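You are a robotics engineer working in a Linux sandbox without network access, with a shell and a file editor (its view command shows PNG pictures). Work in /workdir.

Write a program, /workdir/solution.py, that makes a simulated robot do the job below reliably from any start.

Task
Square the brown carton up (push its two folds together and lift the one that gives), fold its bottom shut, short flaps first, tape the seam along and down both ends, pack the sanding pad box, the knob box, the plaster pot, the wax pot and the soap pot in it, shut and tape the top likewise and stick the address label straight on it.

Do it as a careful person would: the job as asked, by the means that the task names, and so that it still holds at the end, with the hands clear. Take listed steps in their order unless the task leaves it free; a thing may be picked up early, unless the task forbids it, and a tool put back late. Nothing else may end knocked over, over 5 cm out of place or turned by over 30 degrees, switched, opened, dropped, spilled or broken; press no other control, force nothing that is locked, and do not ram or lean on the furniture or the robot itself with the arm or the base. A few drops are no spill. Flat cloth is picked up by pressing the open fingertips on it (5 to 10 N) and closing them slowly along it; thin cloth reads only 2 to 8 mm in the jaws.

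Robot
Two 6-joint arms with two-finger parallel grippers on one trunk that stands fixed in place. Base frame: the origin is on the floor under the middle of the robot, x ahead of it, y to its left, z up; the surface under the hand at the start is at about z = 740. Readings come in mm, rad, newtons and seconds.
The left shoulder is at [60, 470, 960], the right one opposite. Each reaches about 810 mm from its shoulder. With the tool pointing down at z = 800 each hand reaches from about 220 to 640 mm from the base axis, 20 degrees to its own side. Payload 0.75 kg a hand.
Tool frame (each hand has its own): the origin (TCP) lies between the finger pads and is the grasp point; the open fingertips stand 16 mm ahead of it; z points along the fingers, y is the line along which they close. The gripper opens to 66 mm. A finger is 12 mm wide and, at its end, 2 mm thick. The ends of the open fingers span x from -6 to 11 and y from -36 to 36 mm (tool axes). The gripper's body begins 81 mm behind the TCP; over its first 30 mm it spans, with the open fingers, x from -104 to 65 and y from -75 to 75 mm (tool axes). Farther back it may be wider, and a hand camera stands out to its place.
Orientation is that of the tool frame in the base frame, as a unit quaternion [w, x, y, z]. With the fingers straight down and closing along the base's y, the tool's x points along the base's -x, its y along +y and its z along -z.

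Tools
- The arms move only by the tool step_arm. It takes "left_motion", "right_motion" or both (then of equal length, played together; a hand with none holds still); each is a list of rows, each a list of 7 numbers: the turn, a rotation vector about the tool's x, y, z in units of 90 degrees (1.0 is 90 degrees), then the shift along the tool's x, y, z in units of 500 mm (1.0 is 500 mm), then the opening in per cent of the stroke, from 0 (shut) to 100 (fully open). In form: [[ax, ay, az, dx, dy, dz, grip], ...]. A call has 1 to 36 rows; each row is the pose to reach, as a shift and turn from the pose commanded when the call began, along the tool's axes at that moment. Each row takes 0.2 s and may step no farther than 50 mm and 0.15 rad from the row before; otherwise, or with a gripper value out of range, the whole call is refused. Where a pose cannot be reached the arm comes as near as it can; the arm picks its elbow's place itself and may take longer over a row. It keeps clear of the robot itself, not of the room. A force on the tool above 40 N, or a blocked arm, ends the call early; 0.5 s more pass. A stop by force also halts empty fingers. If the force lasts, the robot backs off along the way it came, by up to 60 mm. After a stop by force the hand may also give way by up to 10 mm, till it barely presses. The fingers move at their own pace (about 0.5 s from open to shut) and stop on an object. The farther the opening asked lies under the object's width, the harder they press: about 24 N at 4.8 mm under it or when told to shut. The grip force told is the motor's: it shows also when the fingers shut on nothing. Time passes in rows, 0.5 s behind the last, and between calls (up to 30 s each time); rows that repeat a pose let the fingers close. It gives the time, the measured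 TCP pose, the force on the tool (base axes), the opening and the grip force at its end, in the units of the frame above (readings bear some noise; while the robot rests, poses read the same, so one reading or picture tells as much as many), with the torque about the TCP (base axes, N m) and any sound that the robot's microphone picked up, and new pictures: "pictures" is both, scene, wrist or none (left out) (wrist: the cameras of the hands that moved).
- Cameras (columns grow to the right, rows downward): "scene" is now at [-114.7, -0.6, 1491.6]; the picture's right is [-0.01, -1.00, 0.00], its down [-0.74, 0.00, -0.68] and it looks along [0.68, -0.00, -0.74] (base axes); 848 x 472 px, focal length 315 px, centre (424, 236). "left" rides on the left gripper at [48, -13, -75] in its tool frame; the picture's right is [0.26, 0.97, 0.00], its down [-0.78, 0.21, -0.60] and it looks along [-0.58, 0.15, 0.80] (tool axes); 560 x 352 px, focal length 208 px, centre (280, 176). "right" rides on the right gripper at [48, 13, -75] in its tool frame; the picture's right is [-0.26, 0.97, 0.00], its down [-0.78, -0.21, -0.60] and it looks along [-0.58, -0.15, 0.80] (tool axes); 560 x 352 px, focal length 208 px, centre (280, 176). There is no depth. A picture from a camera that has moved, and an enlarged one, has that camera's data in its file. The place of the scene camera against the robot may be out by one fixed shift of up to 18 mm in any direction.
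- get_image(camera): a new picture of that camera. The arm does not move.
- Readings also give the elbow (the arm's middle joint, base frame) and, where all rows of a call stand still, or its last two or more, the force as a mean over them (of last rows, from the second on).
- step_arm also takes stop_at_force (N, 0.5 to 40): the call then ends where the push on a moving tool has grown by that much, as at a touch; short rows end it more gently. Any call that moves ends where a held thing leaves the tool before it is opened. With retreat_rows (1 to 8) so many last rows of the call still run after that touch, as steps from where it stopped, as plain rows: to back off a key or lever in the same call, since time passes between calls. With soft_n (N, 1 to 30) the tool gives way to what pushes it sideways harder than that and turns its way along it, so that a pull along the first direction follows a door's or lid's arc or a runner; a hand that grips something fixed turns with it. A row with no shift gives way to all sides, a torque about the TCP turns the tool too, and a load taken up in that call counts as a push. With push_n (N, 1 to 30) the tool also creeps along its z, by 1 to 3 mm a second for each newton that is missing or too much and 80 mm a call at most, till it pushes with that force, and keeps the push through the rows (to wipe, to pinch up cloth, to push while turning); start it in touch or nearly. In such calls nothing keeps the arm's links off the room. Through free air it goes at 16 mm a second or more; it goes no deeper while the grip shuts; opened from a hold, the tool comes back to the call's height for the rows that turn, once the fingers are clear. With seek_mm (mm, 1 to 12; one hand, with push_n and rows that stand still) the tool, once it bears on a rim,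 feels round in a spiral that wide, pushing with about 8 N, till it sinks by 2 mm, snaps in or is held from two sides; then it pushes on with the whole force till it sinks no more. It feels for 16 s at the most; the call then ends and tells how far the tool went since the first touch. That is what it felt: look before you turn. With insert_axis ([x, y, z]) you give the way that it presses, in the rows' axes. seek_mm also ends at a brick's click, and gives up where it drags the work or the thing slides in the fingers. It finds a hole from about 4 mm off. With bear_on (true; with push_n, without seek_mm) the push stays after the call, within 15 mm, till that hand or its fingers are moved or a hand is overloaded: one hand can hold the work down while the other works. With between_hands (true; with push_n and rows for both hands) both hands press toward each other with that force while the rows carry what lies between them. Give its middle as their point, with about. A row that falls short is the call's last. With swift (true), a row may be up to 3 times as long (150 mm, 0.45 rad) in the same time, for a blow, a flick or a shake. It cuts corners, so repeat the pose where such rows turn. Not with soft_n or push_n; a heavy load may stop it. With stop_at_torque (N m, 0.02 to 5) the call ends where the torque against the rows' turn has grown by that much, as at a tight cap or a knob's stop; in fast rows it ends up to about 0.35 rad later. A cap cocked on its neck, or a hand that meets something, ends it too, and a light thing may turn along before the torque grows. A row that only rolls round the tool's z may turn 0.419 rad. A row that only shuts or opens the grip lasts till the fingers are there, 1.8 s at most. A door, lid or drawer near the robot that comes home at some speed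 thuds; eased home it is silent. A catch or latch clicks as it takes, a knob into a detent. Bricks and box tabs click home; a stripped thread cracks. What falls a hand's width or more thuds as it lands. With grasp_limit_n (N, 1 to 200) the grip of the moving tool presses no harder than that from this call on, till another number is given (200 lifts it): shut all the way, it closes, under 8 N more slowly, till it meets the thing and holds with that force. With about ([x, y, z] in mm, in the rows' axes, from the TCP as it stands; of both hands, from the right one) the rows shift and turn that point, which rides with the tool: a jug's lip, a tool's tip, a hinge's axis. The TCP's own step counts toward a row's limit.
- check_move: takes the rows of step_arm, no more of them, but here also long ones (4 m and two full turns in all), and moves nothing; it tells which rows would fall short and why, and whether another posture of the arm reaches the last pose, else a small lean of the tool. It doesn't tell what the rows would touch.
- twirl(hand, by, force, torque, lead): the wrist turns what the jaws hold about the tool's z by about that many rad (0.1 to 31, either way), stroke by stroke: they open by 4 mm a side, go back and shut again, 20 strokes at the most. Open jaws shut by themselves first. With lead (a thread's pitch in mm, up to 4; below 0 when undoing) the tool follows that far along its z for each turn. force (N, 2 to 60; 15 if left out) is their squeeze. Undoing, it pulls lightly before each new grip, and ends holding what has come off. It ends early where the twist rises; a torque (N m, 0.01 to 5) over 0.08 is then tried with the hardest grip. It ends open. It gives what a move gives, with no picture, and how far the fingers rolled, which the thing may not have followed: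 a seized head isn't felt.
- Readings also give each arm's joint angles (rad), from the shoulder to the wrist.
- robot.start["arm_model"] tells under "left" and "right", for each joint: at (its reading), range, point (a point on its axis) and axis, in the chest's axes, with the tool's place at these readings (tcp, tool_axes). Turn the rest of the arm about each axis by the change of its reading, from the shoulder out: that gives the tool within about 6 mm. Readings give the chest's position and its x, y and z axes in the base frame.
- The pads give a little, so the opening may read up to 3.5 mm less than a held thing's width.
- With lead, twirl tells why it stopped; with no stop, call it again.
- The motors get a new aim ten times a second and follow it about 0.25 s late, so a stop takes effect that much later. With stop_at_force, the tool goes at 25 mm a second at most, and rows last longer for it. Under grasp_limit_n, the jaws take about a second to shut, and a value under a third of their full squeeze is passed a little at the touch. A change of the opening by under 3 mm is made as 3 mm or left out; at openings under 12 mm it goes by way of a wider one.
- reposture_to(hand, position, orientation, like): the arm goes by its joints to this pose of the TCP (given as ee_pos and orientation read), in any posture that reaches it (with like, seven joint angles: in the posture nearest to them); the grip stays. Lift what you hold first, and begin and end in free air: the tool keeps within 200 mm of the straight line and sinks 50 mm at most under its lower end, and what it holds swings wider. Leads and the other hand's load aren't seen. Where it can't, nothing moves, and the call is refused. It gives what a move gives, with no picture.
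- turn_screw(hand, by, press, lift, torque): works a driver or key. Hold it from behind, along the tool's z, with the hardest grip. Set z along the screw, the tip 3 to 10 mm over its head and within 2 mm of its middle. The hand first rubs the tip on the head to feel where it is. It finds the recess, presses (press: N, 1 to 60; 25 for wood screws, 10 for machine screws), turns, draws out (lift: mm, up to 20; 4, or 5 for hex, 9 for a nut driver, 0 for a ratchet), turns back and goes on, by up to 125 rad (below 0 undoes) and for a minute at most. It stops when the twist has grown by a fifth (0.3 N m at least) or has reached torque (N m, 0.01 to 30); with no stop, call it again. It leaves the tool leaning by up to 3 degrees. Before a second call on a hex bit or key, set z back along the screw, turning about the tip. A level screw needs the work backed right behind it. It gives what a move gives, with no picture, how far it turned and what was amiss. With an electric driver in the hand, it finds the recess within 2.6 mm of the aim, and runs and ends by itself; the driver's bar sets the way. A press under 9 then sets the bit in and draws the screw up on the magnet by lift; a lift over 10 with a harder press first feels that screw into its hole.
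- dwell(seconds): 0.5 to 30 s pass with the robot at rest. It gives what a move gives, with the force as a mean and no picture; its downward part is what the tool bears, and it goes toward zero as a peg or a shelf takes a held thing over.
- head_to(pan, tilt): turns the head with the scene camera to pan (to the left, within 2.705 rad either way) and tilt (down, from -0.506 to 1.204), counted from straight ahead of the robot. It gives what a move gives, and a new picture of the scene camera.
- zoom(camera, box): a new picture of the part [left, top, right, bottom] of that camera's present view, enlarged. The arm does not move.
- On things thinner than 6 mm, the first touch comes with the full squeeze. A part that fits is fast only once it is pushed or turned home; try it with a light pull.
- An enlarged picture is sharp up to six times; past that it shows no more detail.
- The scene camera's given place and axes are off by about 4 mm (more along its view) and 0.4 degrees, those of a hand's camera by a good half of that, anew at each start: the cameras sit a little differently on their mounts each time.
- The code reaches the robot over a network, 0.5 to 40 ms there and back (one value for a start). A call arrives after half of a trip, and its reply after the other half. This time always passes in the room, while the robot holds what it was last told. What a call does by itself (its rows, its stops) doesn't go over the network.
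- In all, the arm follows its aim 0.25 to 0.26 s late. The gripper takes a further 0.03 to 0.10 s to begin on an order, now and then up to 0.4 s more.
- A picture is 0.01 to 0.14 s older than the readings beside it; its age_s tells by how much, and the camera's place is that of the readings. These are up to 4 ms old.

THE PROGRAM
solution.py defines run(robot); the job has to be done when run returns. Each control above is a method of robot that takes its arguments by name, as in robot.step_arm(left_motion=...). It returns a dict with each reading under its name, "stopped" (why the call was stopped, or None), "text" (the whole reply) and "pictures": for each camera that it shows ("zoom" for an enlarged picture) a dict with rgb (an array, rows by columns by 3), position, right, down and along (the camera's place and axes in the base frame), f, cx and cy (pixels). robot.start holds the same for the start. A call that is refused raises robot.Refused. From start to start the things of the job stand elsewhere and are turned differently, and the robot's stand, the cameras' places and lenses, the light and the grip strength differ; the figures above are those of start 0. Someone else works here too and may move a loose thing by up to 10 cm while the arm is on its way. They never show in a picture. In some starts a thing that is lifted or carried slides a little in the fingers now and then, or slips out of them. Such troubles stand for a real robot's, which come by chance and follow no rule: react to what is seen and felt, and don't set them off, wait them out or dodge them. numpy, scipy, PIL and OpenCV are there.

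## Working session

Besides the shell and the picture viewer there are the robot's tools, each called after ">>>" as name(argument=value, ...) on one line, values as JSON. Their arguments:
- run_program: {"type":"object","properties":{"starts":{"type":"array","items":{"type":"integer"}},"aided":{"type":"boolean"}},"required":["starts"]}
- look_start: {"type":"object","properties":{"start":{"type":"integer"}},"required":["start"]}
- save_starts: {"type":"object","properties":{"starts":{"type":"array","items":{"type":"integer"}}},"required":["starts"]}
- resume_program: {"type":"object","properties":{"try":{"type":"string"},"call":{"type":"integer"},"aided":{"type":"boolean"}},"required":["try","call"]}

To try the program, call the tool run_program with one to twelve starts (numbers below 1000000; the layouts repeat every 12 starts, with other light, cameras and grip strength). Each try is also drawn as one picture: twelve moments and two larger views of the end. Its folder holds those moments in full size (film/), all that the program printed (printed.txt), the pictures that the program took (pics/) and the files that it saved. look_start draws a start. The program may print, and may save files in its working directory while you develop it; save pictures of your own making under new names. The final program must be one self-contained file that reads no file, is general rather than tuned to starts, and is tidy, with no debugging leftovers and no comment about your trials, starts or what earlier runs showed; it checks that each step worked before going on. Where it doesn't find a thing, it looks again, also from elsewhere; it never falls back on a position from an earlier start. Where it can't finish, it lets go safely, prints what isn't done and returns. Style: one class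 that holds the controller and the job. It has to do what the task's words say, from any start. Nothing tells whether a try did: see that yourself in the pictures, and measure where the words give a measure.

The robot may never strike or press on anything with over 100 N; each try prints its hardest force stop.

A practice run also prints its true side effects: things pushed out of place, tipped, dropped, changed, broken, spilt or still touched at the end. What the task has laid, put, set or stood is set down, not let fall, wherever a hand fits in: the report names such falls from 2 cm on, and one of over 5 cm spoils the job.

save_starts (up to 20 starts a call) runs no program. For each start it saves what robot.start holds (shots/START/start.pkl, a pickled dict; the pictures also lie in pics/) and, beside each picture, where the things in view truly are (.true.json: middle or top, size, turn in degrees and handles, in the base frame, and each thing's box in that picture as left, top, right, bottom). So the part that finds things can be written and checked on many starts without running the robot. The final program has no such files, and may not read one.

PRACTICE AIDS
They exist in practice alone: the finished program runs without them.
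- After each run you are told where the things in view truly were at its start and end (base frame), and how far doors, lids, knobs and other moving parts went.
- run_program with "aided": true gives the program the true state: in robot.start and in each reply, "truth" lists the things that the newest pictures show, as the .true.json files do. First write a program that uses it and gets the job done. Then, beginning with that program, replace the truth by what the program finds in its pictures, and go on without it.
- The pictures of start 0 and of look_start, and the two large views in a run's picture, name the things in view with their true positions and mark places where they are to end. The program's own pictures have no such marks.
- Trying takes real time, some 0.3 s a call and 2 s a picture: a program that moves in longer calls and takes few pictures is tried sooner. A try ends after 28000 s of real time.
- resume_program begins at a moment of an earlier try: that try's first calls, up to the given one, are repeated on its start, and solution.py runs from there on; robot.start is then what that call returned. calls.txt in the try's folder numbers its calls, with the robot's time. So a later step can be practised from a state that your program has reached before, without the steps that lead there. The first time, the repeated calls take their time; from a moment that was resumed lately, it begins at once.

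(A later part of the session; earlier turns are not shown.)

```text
truly, at the start (base frame, mm): brown carton middle [434.0, 100.0, 742.0], turned -78.0 degrees; sanding pad box middle [501.0, 392.0, 766.0], turned -116.0 degrees; brown carton inside top [390.0, 91.0, 828.0], turned -78.0 degrees; knob box middle [441.0, 470.0, 769.0], turned -116.0 degrees; plaster pot middle [600.0, 391.0, 780.0], turned -116.0 degrees; wax pot middle [403.0, 393.0, 769.0], turned -116.0 degrees; soap pot middle [562.0, 313.0, 783.0], turned -116.0 degrees; address label middle [471.0, -442.0, 815.0], turned -92.0 degrees; brown carton back bottom flap middle [378.0, -86.0, 752.0], turned to 0.0 degrees (shut 90.0, open 0.0); brown carton front bottom flap middle [342.0, 80.0, 742.0], turned to 0.0 degrees (shut 90.0, open 0.0); brown carton left bottom flap middle [338.0, 115.0, 749.0], turned to 0.0 degrees (shut 90.0, open 0.0); brown carton back wall middle [470.0, -66.0, 752.0], turned to 178.0 degrees (shut 90.0, open 0.0); brown carton left wall middle [426.0, 134.0, 749.0], turned to 2.0 degrees (shut 90.0, open 0.0); brown carton back top flap middle [561.0, -46.0, 752.0], turned to 0.0 degrees (shut 90.0, open 0.0); brown carton front top flap middle [525.0, 120.0, 742.0], turned to 0.0 degrees (shut 90.0, open 0.0); brown carton left top flap middle [514.0, 153.0, 749.0], turned to 0.0 degrees (shut 90.0, open 0.0)
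truly, at the end (base frame, mm): sanding pad box middle [501.0, 392.0, 766.0], turned -116.0 degrees; brown carton inside top [390.0, 91.0, 828.0], turned -78.0 degrees; knob box middle [441.0, 470.0, 769.0], turned -116.0 degrees; plaster pot middle [600.0, 391.0, 780.0], turned -116.0 degrees; wax pot middle [403.0, 393.0, 769.0], turned -116.0 degrees; soap pot middle [562.0, 313.0, 783.0], turned -116.0 degrees; address label middle [471.0, -442.0, 815.0], turned -92.0 degrees; red tape gun middle [445.0, -288.0, 769.0], turned -1.0 degrees; label feeder middle [497.0, -443.0, 777.0], turned -92.0 degrees; brown carton right bottom flap middle [389.0, -119.0, 745.0], turned to -0.0 degrees (shut 90.0, open 0.0); goods board middle [501.0, 392.0, 744.0], turned -116.0 degrees; brown carton back bottom flap middle [378.0, -86.0, 752.0], turned to 0.0 degrees (shut 90.0, open 0.0); brown carton right wall middle [477.0, -101.0, 745.0], turned to 2.0 degrees (shut 90.0, open 0.0); brown carton left top flap middle [514.0, 153.0, 749.0], turned to 0.0 degrees (shut 90.0, open 0.0); brown carton back wall middle [470.0, -66.0, 752.0], turned to 178.0 degrees (shut 90.0, open 0.0); brown carton front top flap middle [525.0, 120.0, 742.0], turned to 0.0 degrees (shut 90.0, open 0.0)
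truly, parts that move: brown carton back bottom flap turns from 90 (shut) to 0 (open) degrees: 0 at the start, 0 to 0 on the way, 0 at the end; brown carton front bottom flap turns from 90 (shut) to 0 (open) degrees: 0 at the start, 0 to 0 on the way, 0 at the end; brown carton left bottom flap turns from 90 (shut) to 0 (open) degrees: 0 at the start, 0 to 0 on the way, 0 at the end; brown carton back wall turns from 90 (shut) to 0 (open) degrees: 178 at the start, 178 to 178 on the way, 178 at the end; brown carton left wall turns from 90 (shut) to 0 (open) degrees: 2 at the start, 2 to 2 on the way, 2 at the end; brown carton back top flap turns from 90 (shut) to 0 (open) degrees: 0 at the start, 0 to 0 on the way, 0 at the end; brown carton front top flap turns from 90 (shut) to 0 (open) degrees: 0 at the start, 0 to 0 on the way, 0 at the end; brown carton left top flap turns from 90 (shut) to 0 (open) degrees: 0 at the start, 0 to 0 on the way, 0 at the end

start 4: the program ran to its end; ended at 75 s after 51 calls; force stops 0; side effects: none; picture: runs/055_start4/film.png
truly, at the start (base frame, mm): brown carton middle [429.0, 63.0, 742.0], turned -96.0 degrees; sanding pad box middle [489.0, 376.0, 766.0], turned -14.0 degrees; brown carton inside top [384.0, 68.0, 828.0], turned -96.0 degrees; knob box middle [425.0, 301.0, 769.0], turned -14.0 degrees; plaster pot middle [469.0, 473.0, 780.0], turned -14.0 degrees; wax pot middle [508.0, 280.0, 769.0], turned -14.0 degrees; soap pot middle [554.0, 452.0, 783.0], turned -14.0 degrees; address label middle [494.0, -502.0, 815.0], turned -94.0 degrees; brown carton back bottom flap middle [316.0, -95.0, 752.0], turned to 0.0 degrees (shut 90.0, open 0.0); brown carton back wall middle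 [410.0, -105.0, 752.0], turned to 178.0 degrees (shut 90.0, open 0.0); brown carton front bottom flap middle [335.0, 74.0, 742.0], turned to 0.0 degrees (shut 90.0, open 0.0); brown carton back top flap middle [503.0, -116.0, 752.0], turned to 0.0 degrees (shut 90.0, open 0.0); brown carton left bottom flap middle [343.0, 108.0, 749.0], turned to 0.0 degrees (shut 90.0, open 0.0); brown carton left wall middle [432.0, 98.0, 749.0], turned to 2.0 degrees (shut 90.0, open 0.0); brown carton front top flap middle [522.0, 53.0, 742.0], turned to 0.0 degrees (shut 90.0, open 0.0); goods board middle [489.0, 376.0, 744.0], turned -14.0 degrees
truly, at the end (base frame, mm): brown carton middle [429.0, 63.0, 742.0], turned -96.0 degrees; sanding pad box middle [489.0, 376.0, 766.0], turned -14.0 degrees; brown carton inside top [384.0, 68.0, 828.0], turned -96.0 degrees; knob box middle [425.0, 301.0, 769.0], turned -14.0 degrees; plaster pot middle [469.0, 473.0, 780.0], turned -14.0 degrees; wax pot middle [508.0, 280.0, 769.0], turned -14.0 degrees; soap pot middle [554.0, 452.0, 783.0], turned -14.0 degrees; address label middle [494.0, -502.0, 815.0], turned -94.0 degrees; red tape gun middle [430.0, -326.0, 769.0], turned 0.0 degrees; label feeder middle [520.0, -504.0, 777.0], turned -94.0 degrees; brown carton right wall middle [406.0, -141.0, 745.0], turned to 2.0 degrees (shut 90.0, open 0.0); goods board middle [489.0, 376.0, 744.0], turned -14.0 degrees; brown carton right top flap middle [495.0, -150.0, 745.0], turned to -0.0 degrees (shut 90.0, open 0.0); brown carton back wall middle [410.0, -105.0, 752.0], turned to 178.0 degrees (shut 90.0, open 0.0); brown carton back top flap middle [503.0, -116.0, 752.0], turned to 0.0 degrees (shut 90.0, open 0.0); brown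 carton back bottom flap middle [316.0, -95.0, 752.0], turned to 0.0 degrees (shut 90.0, open 0.0)
truly, parts that move: brown carton back bottom flap turns from 90 (shut) to 0 (open) degrees: 0 at the start, 0 to 0 on the way, 0 at the end; brown carton back wall turns from 90 (shut) to 0 (open) degrees: 178 at the start, 178 to 178 on the way, 178 at the end; brown carton front bottom flap turns from 90 (shut) to 0 (open) degrees: 0 at the start, 0 to 0 on the way, 0 at the end; brown carton back top flap turns from 90 (shut) to 0 (open) degrees: 0 at the start, 0 to 0 on the way, 0 at the end; brown carton left bottom flap turns from 90 (shut) to 0 (open) degrees: 0 at the start, 0 to 0 on the way, 0 at the end; brown carton left wall turns from 90 (shut) to 0 (open) degrees: 2 at the start, 2 to 2 on the way, 2 at the end; brown carton front top flap turns from 90 (shut) to 0 (open) degrees: 0 at the start, 0 to 0 on the way, 0 at the end; brown carton left top flap turns from 90 (shut) to 0 (open) degrees: 0 at the start, 0 to 0 on the way, 0 at the end

start 5: the program ran to its end; ended at 73 s after 51 calls; force stops 0; side effects: none; picture: runs/055_start5/film.png
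truly, at the start (base frame, mm): sanding pad box middle [463.0, 427.0, 766.0], turned 1.0 degrees; brown carton inside top [426.0, 140.0, 828.0], turned -104.0 degrees; knob box middle [420.0, 338.0, 769.0], turned 1.0 degrees; plaster pot middle [419.0, 516.0, 780.0], turned 1.0 degrees; wax pot middle [506.0, 340.0, 769.0], turned 1.0 degrees; soap pot middle [506.0, 518.0, 783.0], turned 1.0 degrees; address label middle [358.0, -443.0, 815.0], turned -93.0 degrees; label feeder middle [384.0, -445.0, 777.0], turned -93.0 degrees; brown carton left bottom flap middle [391.0, 185.0, 749.0], turned to 0.0 degrees (shut 90.0, open 0.0); goods board middle [463.0, 427.0, 744.0], turned 1.0 degrees; brown carton front bottom flap middle [378.0, 152.0, 742.0], turned to 0.0 degrees (shut 90.0, open 0.0); brown carton left wall middle [478.0, 163.0, 749.0], turned to 2.0 degrees (shut 90.0, open 0.0); red tape gun middle [453.0, -270.0, 769.0], turned -4.0 degrees; blue work shorts middle [744.0, -477.0, 773.0], its own corners (two of the hem, then the upper outer ends) [[734.0, -522.0, 741.0], [863.0, -513.0, 741.0], [862.0, -409.0, 746.0], [714.0, -383.0, 742.0]], the middle of its top edge [820.0, -456.0, 741.0], 18% lying open; brown carton left top flap middle [565.0, 142.0, 749.0], turned to 0.0 degrees (shut 90.0, open 0.0); brown carton back bottom flap middle [337.0, -13.0, 752.0], turned to 0.0 degrees (shut 90.0, open 0.0)
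truly, at the end (base frame, mm): sanding pad box middle [463.0, 427.0, 766.0], turned 1.0 degrees; brown carton inside top [426.0, 140.0, 828.0], turned -104.0 degrees; knob box middle [420.0, 338.0, 769.0], turned 1.0 degrees; plaster pot middle [419.0, 516.0, 780.0], turned 1.0 degrees; wax pot middle [506.0, 340.0, 769.0], turned 1.0 degrees; soap pot middle [506.0, 518.0, 783.0], turned 1.0 degrees; address label middle [358.0, -443.0, 815.0], turned -93.0 degrees; red tape gun middle [453.0, -270.0, 769.0], turned -4.0 degrees; label feeder middle [384.0, -445.0, 777.0], turned -93.0 degrees; brown carton right wall middle [420.0, -70.0, 745.0], turned to 2.0 degrees (shut 90.0, open 0.0); goods board middle [463.0, 427.0, 744.0], turned 1.0 degrees; brown carton right top flap middle [507.0, -92.0, 745.0], turned to -0.0 degrees (shut 90.0, open 0.0); brown carton back wall middle [429.0, -36.0, 752.0], turned to 178.0 degrees (shut 90.0, open 0.0); brown carton back top flap middle [520.0, -58.0, 752.0], turned to 0.0 degrees (shut 90.0, open 0.0); brown carton back bottom flap middle [337.0, -13.0, 752.0], turned to 0.0 degrees (shut 90.0, open 0.0); blue work shorts middle [744.0, -477.0, 773.0], its own corners (two of the hem, then the upper outer ends) [[734.0, -522.0, 741.0], [863.0, -513.0, 741.0], [862.0, -409.0, 746.0], [714.0, -383.0, 742.0]], the middle of its top edge [820.0, -456.0, 741.0], 18% lying open
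truly, parts that move: brown carton left bottom flap turns from 90 (shut) to 0 (open) degrees: 0 at the start, 0 to 0 on the way, 0 at the end; brown carton front bottom flap turns from 90 (shut) to 0 (open) degrees: 0 at the start, 0 to 0 on the way, 0 at the end; brown carton left wall turns from 90 (shut) to 0 (open) degrees: 2 at the start, 2 to 2 on the way, 2 at the end; brown carton left top flap turns from 90 (shut) to 0 (open) degrees: 0 at the start, 0 to 0 on the way, 0 at the end; brown carton back bottom flap turns from 90 (shut) to 0 (open) degrees: 0 at the start, 0 to 0 on the way, 0 at the end; brown carton front top flap turns from 90 (shut) to 0 (open) degrees: 0 at the start, 0 to 0 on the way, 0 at the end; brown carton back top flap turns from 90 (shut) to 0 (open) degrees: 0 at the start, 0 to 0 on the way, 0 at the end; brown carton back wall turns from 90 (shut) to 0 (open) degrees: 178 at the start, 178 to 178 on the way, 178 at the end

start 7: the program ran to its end; ended at 93 s after 56 calls; force stops 0; side effects: none; picture: runs/055_start7/film.png
truly, at the start (base frame, mm): brown carton middle [471.0, 67.0, 742.0], turned -107.0 degrees; sanding pad box middle [400.0, 382.0, 766.0], turned -179.0 degrees; brown carton inside top [429.0, 80.0, 828.0], turned -107.0 degrees; knob box middle [442.0, 471.0, 769.0], turned -179.0 degrees; plaster pot middle [443.0, 293.0, 780.0], turned -179.0 degrees; wax pot middle [356.0, 470.0, 769.0], turned -179.0 degrees; soap pot middle [356.0, 292.0, 783.0], turned -179.0 degrees; address label middle [448.0, -448.0, 815.0], turned -84.0 degrees; brown carton back bottom flap middle [332.0, -68.0, 752.0], turned to 0.0 degrees (shut 90.0, open 0.0); brown carton back wall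 middle [421.0, -96.0, 752.0], turned to 178.0 degrees (shut 90.0, open 0.0); brown carton front bottom flap middle [381.0, 94.0, 742.0], turned to 0.0 degrees (shut 90.0, open 0.0); brown carton left bottom flap middle [395.0, 127.0, 749.0], turned to 0.0 degrees (shut 90.0, open 0.0); brown carton left wall middle [481.0, 100.0, 749.0], turned to 2.0 degrees (shut 90.0, open 0.0); brown carton back top flap middle [511.0, -123.0, 752.0], turned to 0.0 degrees (shut 90.0, open 0.0); goods board middle [400.0, 382.0, 744.0], turned -179.0 degrees; brown carton front top flap middle [561.0, 39.0, 742.0], turned to 0.0 degrees (shut 90.0, open 0.0)
truly, at the end (base frame, mm): sanding pad box middle [400.0, 382.0, 766.0], turned -179.0 degrees; brown carton inside top [429.0, 80.0, 828.0], turned -107.0 degrees; knob box middle [442.0, 471.0, 769.0], turned -179.0 degrees; plaster pot middle [443.0, 293.0, 780.0], turned -179.0 degrees; wax pot middle [356.0, 470.0, 769.0], turned -179.0 degrees; soap pot middle [356.0, 292.0, 783.0], turned -179.0 degrees; address label middle [448.0, -448.0, 815.0], turned -84.0 degrees; red tape gun middle [422.0, -298.0, 769.0], turned 0.0 degrees; label feeder middle [473.0, -445.0, 777.0], turned -84.0 degrees; brown carton right wall middle [411.0, -129.0, 745.0], turned to 2.0 degrees (shut 90.0, open 0.0); brown carton back wall middle [421.0, -96.0, 752.0], turned to 178.0 degrees (shut 90.0, open 0.0); goods board middle [400.0, 382.0, 744.0], turned -179.0 degrees; brown carton back top flap middle [511.0, -123.0, 752.0], turned to 0.0 degrees (shut 90.0, open 0.0); brown carton back bottom flap middle [332.0, -68.0, 752.0], turned to 0.0 degrees (shut 90.0, open 0.0); brown carton left bottom flap middle [395.0, 127.0,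 749.0], turned to 0.0 degrees (shut 90.0, open 0.0); brown carton front bottom flap middle [381.0, 94.0, 742.0], turned to 0.0 degrees (shut 90.0, open 0.0)
truly, parts that move: brown carton back bottom flap turns from 90 (shut) to 0 (open) degrees: 0 at the start, 0 to 0 on the way, 0 at the end; brown carton back wall turns from 90 (shut) to 0 (open) degrees: 178 at the start, 178 to 178 on the way, 178 at the end; brown carton front bottom flap turns from 90 (shut) to 0 (open) degrees: 0 at the start, 0 to 0 on the way, 0 at the end; brown carton left bottom flap turns from 90 (shut) to 0 (open) degrees: 0 at the start, 0 to 0 on the way, 0 at the end; brown carton left wall turns from 90 (shut) to 0 (open) degrees: 2 at the start, 2 to 2 on the way, 2 at the end; brown carton back top flap turns from 90 (shut) to 0 (open) degrees: 0 at the start, 0 to 0 on the way, 0 at the end; brown carton front top flap turns from 90 (shut) to 0 (open) degrees: 0 at the start, 0 to 0 on the way, 0 at the end; brown carton left top flap turns from 90 (shut) to 0 (open) degrees: 0 at the start, 0 to 0 on the way, 0 at the end

start 8: the program ran to its end; ended at 89 s after 56 calls; force stops 0; side effects: none; picture: runs/055_start8/film.png
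truly, at the start (base frame, mm): sanding pad box middle [569.0, 364.0, 766.0], turned 84.0 degrees; brown carton inside top [420.0, 101.0, 828.0], turned -82.0 degrees; knob box middle [652.0, 312.0, 769.0], turned 84.0 degrees; plaster pot middle [475.0, 332.0, 780.0], turned 84.0 degrees; wax pot middle [661.0, 397.0, 769.0], turned 84.0 degrees; soap pot middle [484.0, 418.0, 783.0], turned 84.0 degrees; address label middle [406.0, -450.0, 815.0], turned -83.0 degrees; brown carton back bottom flap middle [396.0, -75.0, 752.0], turned to 0.0 degrees (shut 90.0, open 0.0); brown carton left bottom flap middle [370.0, 129.0, 749.0], turned to 0.0 degrees (shut 90.0, open 0.0); brown carton front bottom flap middle [371.0, 94.0, 742.0], turned to 0.0 degrees (shut 90.0, open 0.0); brown carton left wall middle [459.0, 142.0, 749.0], turned to 2.0 degrees (shut 90.0, open 0.0); goods board middle [569.0, 364.0, 744.0], turned 84.0 degrees; brown carton back wall middle [488.0, -61.0, 752.0], turned to 178.0 degrees (shut 90.0, open 0.0); brown carton left top flap middle [548.0, 155.0, 749.0], turned to 0.0 degrees (shut 90.0, open 0.0); brown carton front top flap middle [557.0, 120.0, 742.0], turned to 0.0 degrees (shut 90.0, open 0.0); brown carton back top flap middle [581.0, -48.0, 752.0], turned to 0.0 degrees (shut 90.0, open 0.0)
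truly, at the end (base frame, mm): sanding pad box middle [569.0, 364.0, 766.0], turned 84.0 degrees; brown carton inside top [420.0, 101.0, 828.0], turned -82.0 degrees; knob box middle [652.0, 312.0, 769.0], turned 84.0 degrees; plaster pot middle [475.0, 332.0, 780.0], turned 84.0 degrees; wax pot middle [661.0, 397.0, 769.0], turned 84.0 degrees; soap pot middle [484.0, 418.0, 783.0], turned 84.0 degrees; address label middle [406.0, -450.0, 815.0], turned -83.0 degrees; red tape gun middle [433.0, -289.0, 769.0], turned 5.0 degrees; label feeder middle [432.0, -447.0, 777.0], turned -83.0 degrees; brown carton right bottom flap middle [404.0, -109.0, 745.0], turned to -0.0 degrees (shut 90.0, open 0.0); goods board middle [569.0, 364.0, 744.0], turned 84.0 degrees; brown carton back bottom flap middle [396.0, -75.0, 752.0], turned to 0.0 degrees (shut 90.0, open 0.0); brown carton right wall middle [494.0, -96.0, 745.0], turned to 2.0 degrees (shut 90.0, open 0.0); brown carton back wall middle [488.0, -61.0, 752.0], turned to 178.0 degrees (shut 90.0, open 0.0); brown carton back top flap middle [581.0, -48.0, 752.0], turned to 0.0 degrees (shut 90.0, open 0.0); brown carton left top flap middle [548.0, 155.0, 749.0], turned to 0.0 degrees (shut 90.0, open 0.0)
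truly, parts that move: brown carton back bottom flap turns from 90 (shut) to 0 (open) degrees: 0 at the start, 0 to 0 on the way, 0 at the end; brown carton left bottom flap turns from 90 (shut) to 0 (open) degrees: 0 at the start, 0 to 0 on the way, 0 at the end; brown carton front bottom flap turns from 90 (shut) to 0 (open) degrees: 0 at the start, 0 to 0 on the way, 0 at the end; brown carton left wall turns from 90 (shut) to 0 (open) degrees: 2 at the start, 2 to 2 on the way, 2 at the end; brown carton back wall turns from 90 (shut) to 0 (open) degrees: 178 at the start, 178 to 178 on the way, 178 at the end; brown carton left top flap turns from 90 (shut) to 0 (open) degrees: 0 at the start, 0 to 0 on the way, 0 at the end; brown carton front top flap turns from 90 (shut) to 0 (open) degrees: 0 at the start, 0 to 0 on the way, 0 at the end; brown carton back top flap turns from 90 (shut) to 0 (open) degrees: 0 at the start, 0 to 0 on the way, 0 at the end

start 9: the program ran to its end; ended at 85 s after 55 calls; force stops 0; side effects: none; picture: runs/055_start9/film.png
truly, at the start (base frame, mm): brown carton middle [398.0, 42.0, 742.0], turned -83.0 degrees; sanding pad box middle [431.0, 379.0, 766.0], turned -166.0 degrees; brown carton inside top [354.0, 37.0, 828.0], turned -83.0 degrees; knob box middle [453.0, 474.0, 769.0], turned -166.0 degrees; plaster pot middle [493.0, 301.0, 780.0], turned -166.0 degrees; wax pot middle [370.0, 454.0, 769.0], turned -166.0 degrees; soap pot middle [409.0, 281.0, 783.0], turned -166.0 degrees; address label middle [330.0, -505.0, 815.0], turned -90.0 degrees; brown carton left bottom flap middle [305.0, 67.0, 749.0], turned to 0.0 degrees (shut 90.0, open 0.0); brown carton front bottom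 flap middle [305.0, 31.0, 742.0], turned to 0.0 degrees (shut 90.0, open 0.0); brown carton left wall middle [394.0, 77.0, 749.0], turned to 2.0 degrees (shut 90.0, open 0.0); brown carton back bottom flap middle [325.0, -137.0, 752.0], turned to 0.0 degrees (shut 90.0, open 0.0); brown carton left top flap middle [483.0, 88.0, 749.0], turned to 0.0 degrees (shut 90.0, open 0.0); brown carton back wall middle [418.0, -126.0, 752.0], turned to 178.0 degrees (shut 90.0, open 0.0); brown carton front top flap middle [491.0, 53.0, 742.0], turned to 0.0 degrees (shut 90.0, open 0.0); goods board middle [431.0, 379.0, 744.0], turned -166.0 degrees
truly, at the end (base frame, mm): sanding pad box middle [431.0, 379.0, 766.0], turned -166.0 degrees; brown carton inside top [354.0, 37.0, 828.0], turned -83.0 degrees; knob box middle [453.0, 474.0, 769.0], turned -166.0 degrees; plaster pot middle [493.0, 301.0, 780.0], turned -166.0 degrees; wax pot middle [370.0, 454.0, 769.0], turned -166.0 degrees; soap pot middle [409.0, 281.0, 783.0], turned -166.0 degrees; address label middle [330.0, -505.0, 815.0], turned -90.0 degrees; red tape gun middle [405.0, -332.0, 769.0], turned 8.0 degrees; label feeder middle [356.0, -505.0, 777.0], turned -90.0 degrees; brown carton right bottom flap middle [332.0, -172.0, 745.0], turned to -0.0 degrees (shut 90.0, open 0.0); brown carton right wall middle [422.0, -162.0, 745.0], turned to 2.0 degrees (shut 90.0, open 0.0); brown carton back bottom flap middle [325.0, -137.0, 752.0], turned to 0.0 degrees (shut 90.0, open 0.0); goods board middle [431.0, 379.0, 744.0], turned -166.0 degrees; brown carton back wall middle [418.0, -126.0, 752.0], turned to 178.0 degrees (shut 90.0, open 0.0); brown carton left wall middle [394.0, 77.0, 749.0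], turned to 2.0 degrees (shut 90.0, open 0.0); brown carton left top flap middle [483.0, 88.0, 749.0], turned to 0.0 degrees (shut 90.0, open 0.0)
truly, parts that move: brown carton left bottom flap turns from 90 (shut) to 0 (open) degrees: 0 at the start, 0 to 0 on the way, 0 at the end; brown carton front bottom flap turns from 90 (shut) to 0 (open) degrees: 0 at the start, 0 to 0 on the way, 0 at the end; brown carton left wall turns from 90 (shut) to 0 (open) degrees: 2 at the start, 2 to 2 on the way, 2 at the end; brown carton back bottom flap turns from 90 (shut) to 0 (open) degrees: 0 at the start, 0 to 0 on the way, 0 at the end; brown carton left top flap turns from 90 (shut) to 0 (open) degrees: 0 at the start, 0 to 0 on the way, 0 at the end; brown carton back wall turns from 90 (shut) to 0 (open) degrees: 178 at the start, 178 to 178 on the way, 178 at the end; brown carton front top flap turns from 90 (shut) to 0 (open) degrees: 0 at the start, 0 to 0 on the way, 0 at the end; brown carton back top flap turns from 90 (shut) to 0 (open) degrees: 0 at the start, 0 to 0 on the way, 0 at the end

start 10: the program ran to its end; ended at 88 s after 56 calls; force stops 0; side effects: none; picture: runs/055_start10/film.png
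truly, at the start (base frame, mm): brown carton middle [435.0, 114.0, 742.0], turned -97.0 degrees; sanding pad box middle [390.0, 419.0, 766.0], turned -172.0 degrees; brown carton inside top [391.0, 120.0, 828.0], turned -97.0 degrees; knob box middle [422.0, 512.0, 769.0], turned -172.0 degrees; plaster pot middle [444.0, 335.0, 780.0], turned -172.0 degrees; wax pot middle [337.0, 500.0, 769.0], turned -172.0 degrees; soap pot middle [358.0, 323.0, 783.0], turned -172.0 degrees; address label middle [370.0, -449.0, 815.0], turned -99.0 degrees; brown carton back bottom flap middle [320.0, -42.0, 752.0], turned to 0.0 degrees (shut 90.0, open 0.0); brown carton back wall middle [413.0, -54.0, 752.0], turned to 178.0 degrees (shut 90.0, open 0.0); brown carton front bottom flap middle [342.0, 127.0, 742.0], turned to 0.0 degrees (shut 90.0, open 0.0); brown carton back top flap middle [506.0, -66.0, 752.0], turned to 0.0 degrees (shut 90.0, open 0.0); brown carton left bottom flap middle [350.0, 161.0, 749.0], turned to 0.0 degrees (shut 90.0, open 0.0); brown carton left wall middle [440.0, 149.0, 749.0], turned to 2.0 degrees (shut 90.0, open 0.0); brown carton front top flap middle [528.0, 102.0, 742.0], turned to 0.0 degrees (shut 90.0, open 0.0); brown carton left top flap middle [529.0, 138.0, 749.0], turned to 0.0 degrees (shut 90.0, open 0.0)
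truly, at the end (base frame, mm): brown carton middle [435.0, 114.0, 742.0], turned -97.0 degrees; sanding pad box middle [390.0, 419.0, 766.0], turned -172.0 degrees; brown carton inside top [391.0, 120.0, 828.0], turned -97.0 degrees; knob box middle [422.0, 512.0, 769.0], turned -172.0 degrees; plaster pot middle [444.0, 335.0, 780.0], turned -172.0 degrees; wax pot middle [337.0, 500.0, 769.0], turned -172.0 degrees; soap pot middle [358.0, 323.0, 783.0], turned -172.0 degrees; address label middle [370.0, -449.0, 815.0], turned -99.0 degrees; red tape gun middle [423.0, -278.0, 769.0], turned -2.0 degrees; label feeder middle [395.0, -453.0, 777.0], turned -99.0 degrees; brown carton right wall middle [408.0, -89.0, 745.0], turned to 2.0 degrees (shut 90.0, open 0.0); goods board middle [390.0, 419.0, 744.0], turned -172.0 degrees; brown carton right top flap middle [497.0, -100.0, 745.0], turned to -0.0 degrees (shut 90.0, open 0.0); brown carton left bottom flap middle [350.0, 161.0, 749.0], turned to 0.0 degrees (shut 90.0, open 0.0); brown carton back wall middle [413.0, -54.0, 752.0], turned to 178.0 degrees (shut 90.0, open 0.0); brown carton back bottom flap middle [320.0, -42.0, 752.0], turned to 0.0 degrees (shut 90.0, open 0.0)
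truly, parts that move: brown carton back bottom flap turns from 90 (shut) to 0 (open) degrees: 0 at the start, 0 to 0 on the way, 0 at the end; brown carton back wall turns from 90 (shut) to 0 (open) degrees: 178 at the start, 178 to 178 on the way, 178 at the end; brown carton front bottom flap turns from 90 (shut) to 0 (open) degrees: 0 at the start, 0 to 0 on the way, 0 at the end; brown carton back top flap turns from 90 (shut) to 0 (open) degrees: 0 at the start, 0 to 0 on the way, 0 at the end; brown carton left bottom flap turns from 90 (shut) to 0 (open) degrees: 0 at the start, 0 to 0 on the way, 0 at the end; brown carton left wall turns from 90 (shut) to 0 (open) degrees: 2 at the start, 2 to 2 on the way, 2 at the end; brown carton front top flap turns from 90 (shut) to 0 (open) degrees: 0 at the start, 0 to 0 on the way, 0 at the end; brown carton left top flap turns from 90 (shut) to 0 (open) degrees: 0 at the start, 0 to 0 on the way, 0 at the end

start 11: the program ran to its end; ended at 78 s after 55 calls; force stops 0; side effects: none; picture: runs/055_start11/film.png
truly, at the start (base frame, mm): brown carton middle [453.0, 77.0, 742.0], turned -96.0 degrees; sanding pad box middle [461.0, 391.0, 766.0], turned 32.0 degrees; brown carton inside top [409.0, 82.0, 828.0], turned -96.0 degrees; knob box middle [470.0, 293.0, 769.0], turned 32.0 degrees; plaster pot middle [378.0, 446.0, 780.0], turned 32.0 degrees; wax pot middle [543.0, 338.0, 769.0], turned 32.0 degrees; soap pot middle [452.0, 491.0, 783.0], turned 32.0 degrees; address label middle [414.0, -449.0, 815.0], turned -93.0 degrees; brown carton back bottom flap middle [341.0, -82.0, 752.0], turned to 0.0 degrees (shut 90.0, open 0.0); brown carton front bottom flap middle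 [360.0, 87.0, 742.0], turned to 0.0 degrees (shut 90.0, open 0.0); brown carton left bottom flap middle [368.0, 122.0, 749.0], turned to 0.0 degrees (shut 90.0, open 0.0); brown carton back wall middle [435.0, -92.0, 752.0], turned to 178.0 degrees (shut 90.0, open 0.0); brown carton left wall middle [457.0, 112.0, 749.0], turned to 2.0 degrees (shut 90.0, open 0.0); brown carton back top flap middle [528.0, -102.0, 752.0], turned to 0.0 degrees (shut 90.0, open 0.0); brown carton front top flap middle [546.0, 67.0, 742.0], turned to 0.0 degrees (shut 90.0, open 0.0); brown carton left top flap middle [546.0, 102.0, 749.0], turned to 0.0 degrees (shut 90.0, open 0.0)
truly, at the end (base frame, mm): sanding pad box middle [461.0, 391.0, 766.0], turned 32.0 degrees; brown carton inside top [409.0, 82.0, 828.0], turned -96.0 degrees; knob box middle [470.0, 293.0, 769.0], turned 32.0 degrees; plaster pot middle [378.0, 446.0, 780.0], turned 32.0 degrees; wax pot middle [543.0, 338.0, 769.0], turned 32.0 degrees; soap pot middle [452.0, 491.0, 783.0], turned 32.0 degrees; address label middle [414.0, -449.0, 815.0], turned -93.0 degrees; red tape gun middle [417.0, -298.0, 769.0], turned 1.0 degrees; label feeder middle [440.0, -450.0, 777.0], turned -93.0 degrees; brown carton right wall middle [431.0, -127.0, 745.0], turned to 2.0 degrees (shut 90.0, open 0.0); brown carton right bottom flap middle [341.0, -117.0, 745.0], turned to -0.0 degrees (shut 90.0, open 0.0); brown carton back wall middle [435.0, -92.0, 752.0], turned to 178.0 degrees (shut 90.0, open 0.0); goods board middle [461.0, 391.0, 744.0], turned 32.0 degrees; brown carton back bottom flap middle [341.0, -82.0, 752.0], turned to 0.0 degrees (shut 90.0, open 0.0); brown carton back top flap middle [528.0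, -102.0, 752.0], turned to 0.0 degrees (shut 90.0, open 0.0); blue work shorts middle [744.0, -477.0, 773.0], its own corners (two of the hem, then the upper outer ends) [[734.0, -522.0, 741.0], [863.0, -513.0, 741.0], [862.0, -409.0, 746.0], [714.0, -383.0, 742.0]], the middle of its top edge [820.0, -456.0, 741.0], 18% lying open
truly, parts that move: brown carton back bottom flap turns from 90 (shut) to 0 (open) degrees: 0 at the start, 0 to 0 on the way, 0 at the end; brown carton front bottom flap turns from 90 (shut) to 0 (open) degrees: 0 at the start, 0 to 0 on the way, 0 at the end; brown carton left bottom flap turns from 90 (shut) to 0 (open) degrees: 0 at the start, 0 to 0 on the way, 0 at the end; brown carton back wall turns from 90 (shut) to 0 (open) degrees: 178 at the start, 178 to 178 on the way, 178 at the end; brown carton left wall turns from 90 (shut) to 0 (open) degrees: 2 at the start, 2 to 2 on the way, 2 at the end; brown carton back top flap turns from 90 (shut) to 0 (open) degrees: 0 at the start, 0 to 0 on the way, 0 at the end; brown carton front top flap turns from 90 (shut) to 0 (open) degrees: 0 at the start, 0 to 0 on the way, 0 at the end; brown carton left top flap turns from 90 (shut) to 0 (open) degrees: 0 at the start, 0 to 0 on the way, 0 at the end
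```

```bash
cd /workdir; ls -d runs/*|tail -11; for r in $(ls -d runs/*|tail -11); do echo $r; cat $r/log.txt; done
```

```text
runs/055_start0
runs/055_start1
runs/055_start10
runs/055_start11
runs/055_start2
runs/055_start3
runs/055_start4
runs/055_start5
runs/055_start7
runs/055_start8
runs/055_start9
runs/055_start0
saved cal at call 29 t 35.1 wall 71
cpu 9.729200238
left [  3.3   0.9  10.  -46.9 -18.3  12. ] [ 7.1  2.8 -7.9  2.7  3.5 -1.2]
right [-11.5  17.2 -20.4  29.8   2.6  13.5] [ 8.6 -0.5 -7.9  9.3  0.6  0.6]
[-11.3  -3.6   6.8  -0.5  -3.9   7.4] [69, 149, 190, 250, 63, 142, 248, 216, 95, 262, 85, 115, 72, 198]
runs/055_start1
saved cal at call 29 t 35.8 wall 72
cpu 9.640118507
left [ -7.7  -1.4   3.6  28.2 -19.8 -12.3] [-0.4 -1.5  1.3  4.2 -2.8  0.5]
right [-4.3  6.5 -9.1  2.7  3.2 26.2] [ 0.8 -0.5  0.3  4.5 -1.5  0.4]
[-12.7  -5.    5.8   3.6   4.4  -0.2] [192, 146, 205, 133, 116, 33, 310, 158, 217, 230, 200, 177, 193, 181]
runs/055_start10
saved cal at call 29 t 35.5 wall 69
cpu 9.091407358
left [-10.9   5.   -6.5  51.  -19.1  -2.9] [ 1.  -2.8  1.9 -1.8  0.1  0.4]
right [-19.1   5.2  -6.2  22.2  31.2  27.6] [-0.2  1.3 -3.5  2.   0.5  0.1]
[ 9.9 -1.7 -5.3 -0.7 -7.5 -0.6] [147, 191, 108, 181, 65, 90, 212, 223, 139, 177, 200, 166, 162, 182]
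runs/055_start11
saved cal at call 29 t 35.5 wall 74
cpu 9.615239776000001
left [ 18.1   5.8  -0.8 -27.5 -18.2  18.6] [ 0.5 -0.8 -0.7  2.3  2.5 -0. ]
right [-16.9  -0.7   4.4  17.   27.1 -17. ] [ 2.4 -0.1 -2.7 -3.5 -2.3  0.2]
[ -5.5  10.5  -1.5  -7.2  -0.7 -11.8] [154, 168, 193, 202, 104, 126, 327, 302, 137, 199, 159, 185, 158, 197]
runs/055_start2
saved cal at call 29 t 35.5 wall 71
cpu 9.782242117000001
left [ 13.3  22.  -26.8 -19.  -24.4 -44.9] [  6.8  -1.3 -11.   -6.   -0.8  -0.2]
right [-15.1   6.   -2.9 -23.5  32.4 -17.8] [ 4.1  1.9 -3.2  4.  -3.5 -0.2]
[  0.4   3.3  16.2  -3.6   1.4 -16.3] [99, 141, 218, 133, 148, 37, 258, 159, 51, 177, 157, 143, 245, 174]
runs/055_start3
saved cal at call 29 t 35.0 wall 69
cpu 9.764631748
left [-16.5  12.8 -16.   37.  -16.2 -24.7] [ 3.2  0.9  2.8 -3.4 -4.  -0.2]
right [-30.8   5.8 -10.6  71.5  -8.1  15.6] [ 0.2 -1.5  0.2  1.2 -2.3  0.5]
[ 7.6  7.8 -3.9  1.2  0.8 -3.5] [181, 181, 239, 214, 108, 83, 322, 252, 248, 252, 201, 213, 186, 225]
runs/055_start4
saved cal at call 29 t 34.9 wall 72
cpu 9.745454678
left [ 26.3  26.6 -16.9 -98.4   4.3  -5.3] [ 4.3  0.7 -4.9 -1.7 -0.3 -0.1]
right [ 10.4  21.7 -28.5 -20.9  39.7  79.6] [ 2.7  1.5  1.5  1.1 -5.8  0.7]
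[ 3.5 -4.   4.4  6.7  1.  -2.7] [107, 162, 157, 110, 10, 1, 349, 178, 151, 191, 89, 128, 169, 221]
the sanding pad box is out of reach
runs/055_start5
saved cal at call 29 t 31.7 wall 61
cpu 9.533191937
left [ -9.1  11.2 -11.1   4.3 -27.9  12.9] [ 4.5  0.4 -4.9 -0.8  0.9 -0.5]
right [-18.3  18.4 -21.9  24.1  -7.4  69.4] [ 1.3 -1.1 -4.3  0.3 -4.7  0.8]
[ -3.8  -4.6  11.2 -11.9  -0.7  -0.2] [190, 194, 281, 164, 185, 29, 311, 216, 168, 164, 208, 84, 219, 205]
the sanding pad box is out of reach
runs/055_start7
saved cal at call 29 t 36.1 wall 73
cpu 9.691745819000001
left [ -1.3   0.1  -1.5  26.7 -56.   25.3] [ 2.3  1.7 -1.8 -2.  -1.1 -0.7]
right [-19.7  -4.4   6.6  20.3  -8.   -2.7] [-1.1  1.9 -2.8  1.7  4.2 -0.6]
[ 14.3   5.7  -3.1   1.5   2.3 -12. ] [161, 203, 263, 216, 173, 90, 356, 228, 225, 201, 213, 185, 183, 221]
runs/055_start8
saved cal at call 29 t 35.8 wall 71
cpu 9.450599846000001
left [-28.   -1.    3.8  60.3 -10.1 -20.4] [ 0.4 -2.7 -2.6  1.1 -0.8  0.7]
right [-10.   10.1 -16.6  27.6   4.3  36.9] [-1.1 -0.3 -3.8 -0.5 -0.9  0.6]
[ 6.5 -2.  -2.6 -2.6 -6.1  1.8] [190, 102, 233, 79, 85, 39, 328, 95, 213, 147, 215, 152, 209, 158]
runs/055_start9
saved cal at call 29 t 35.1 wall 77
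cpu 9.552873127
left [-23.3   9.3  -9.5  18.3  30.7 -16.5] [-0.3 -0.  -2.1 -2.9 -7.8 -0.1]
right [ 20.2   8.6 -12.4 -23.6 -26.4  11.7] [ 1.1 -0.7 -1.6 -5.2 -1.7 -0.3]
[ 8.5 -7.  -1.4  1.6 -2.1 21.8] [145, 222, 130, 252, 54, 156, 240, 333, 178, 251, 170, 176, 145, 219]
```

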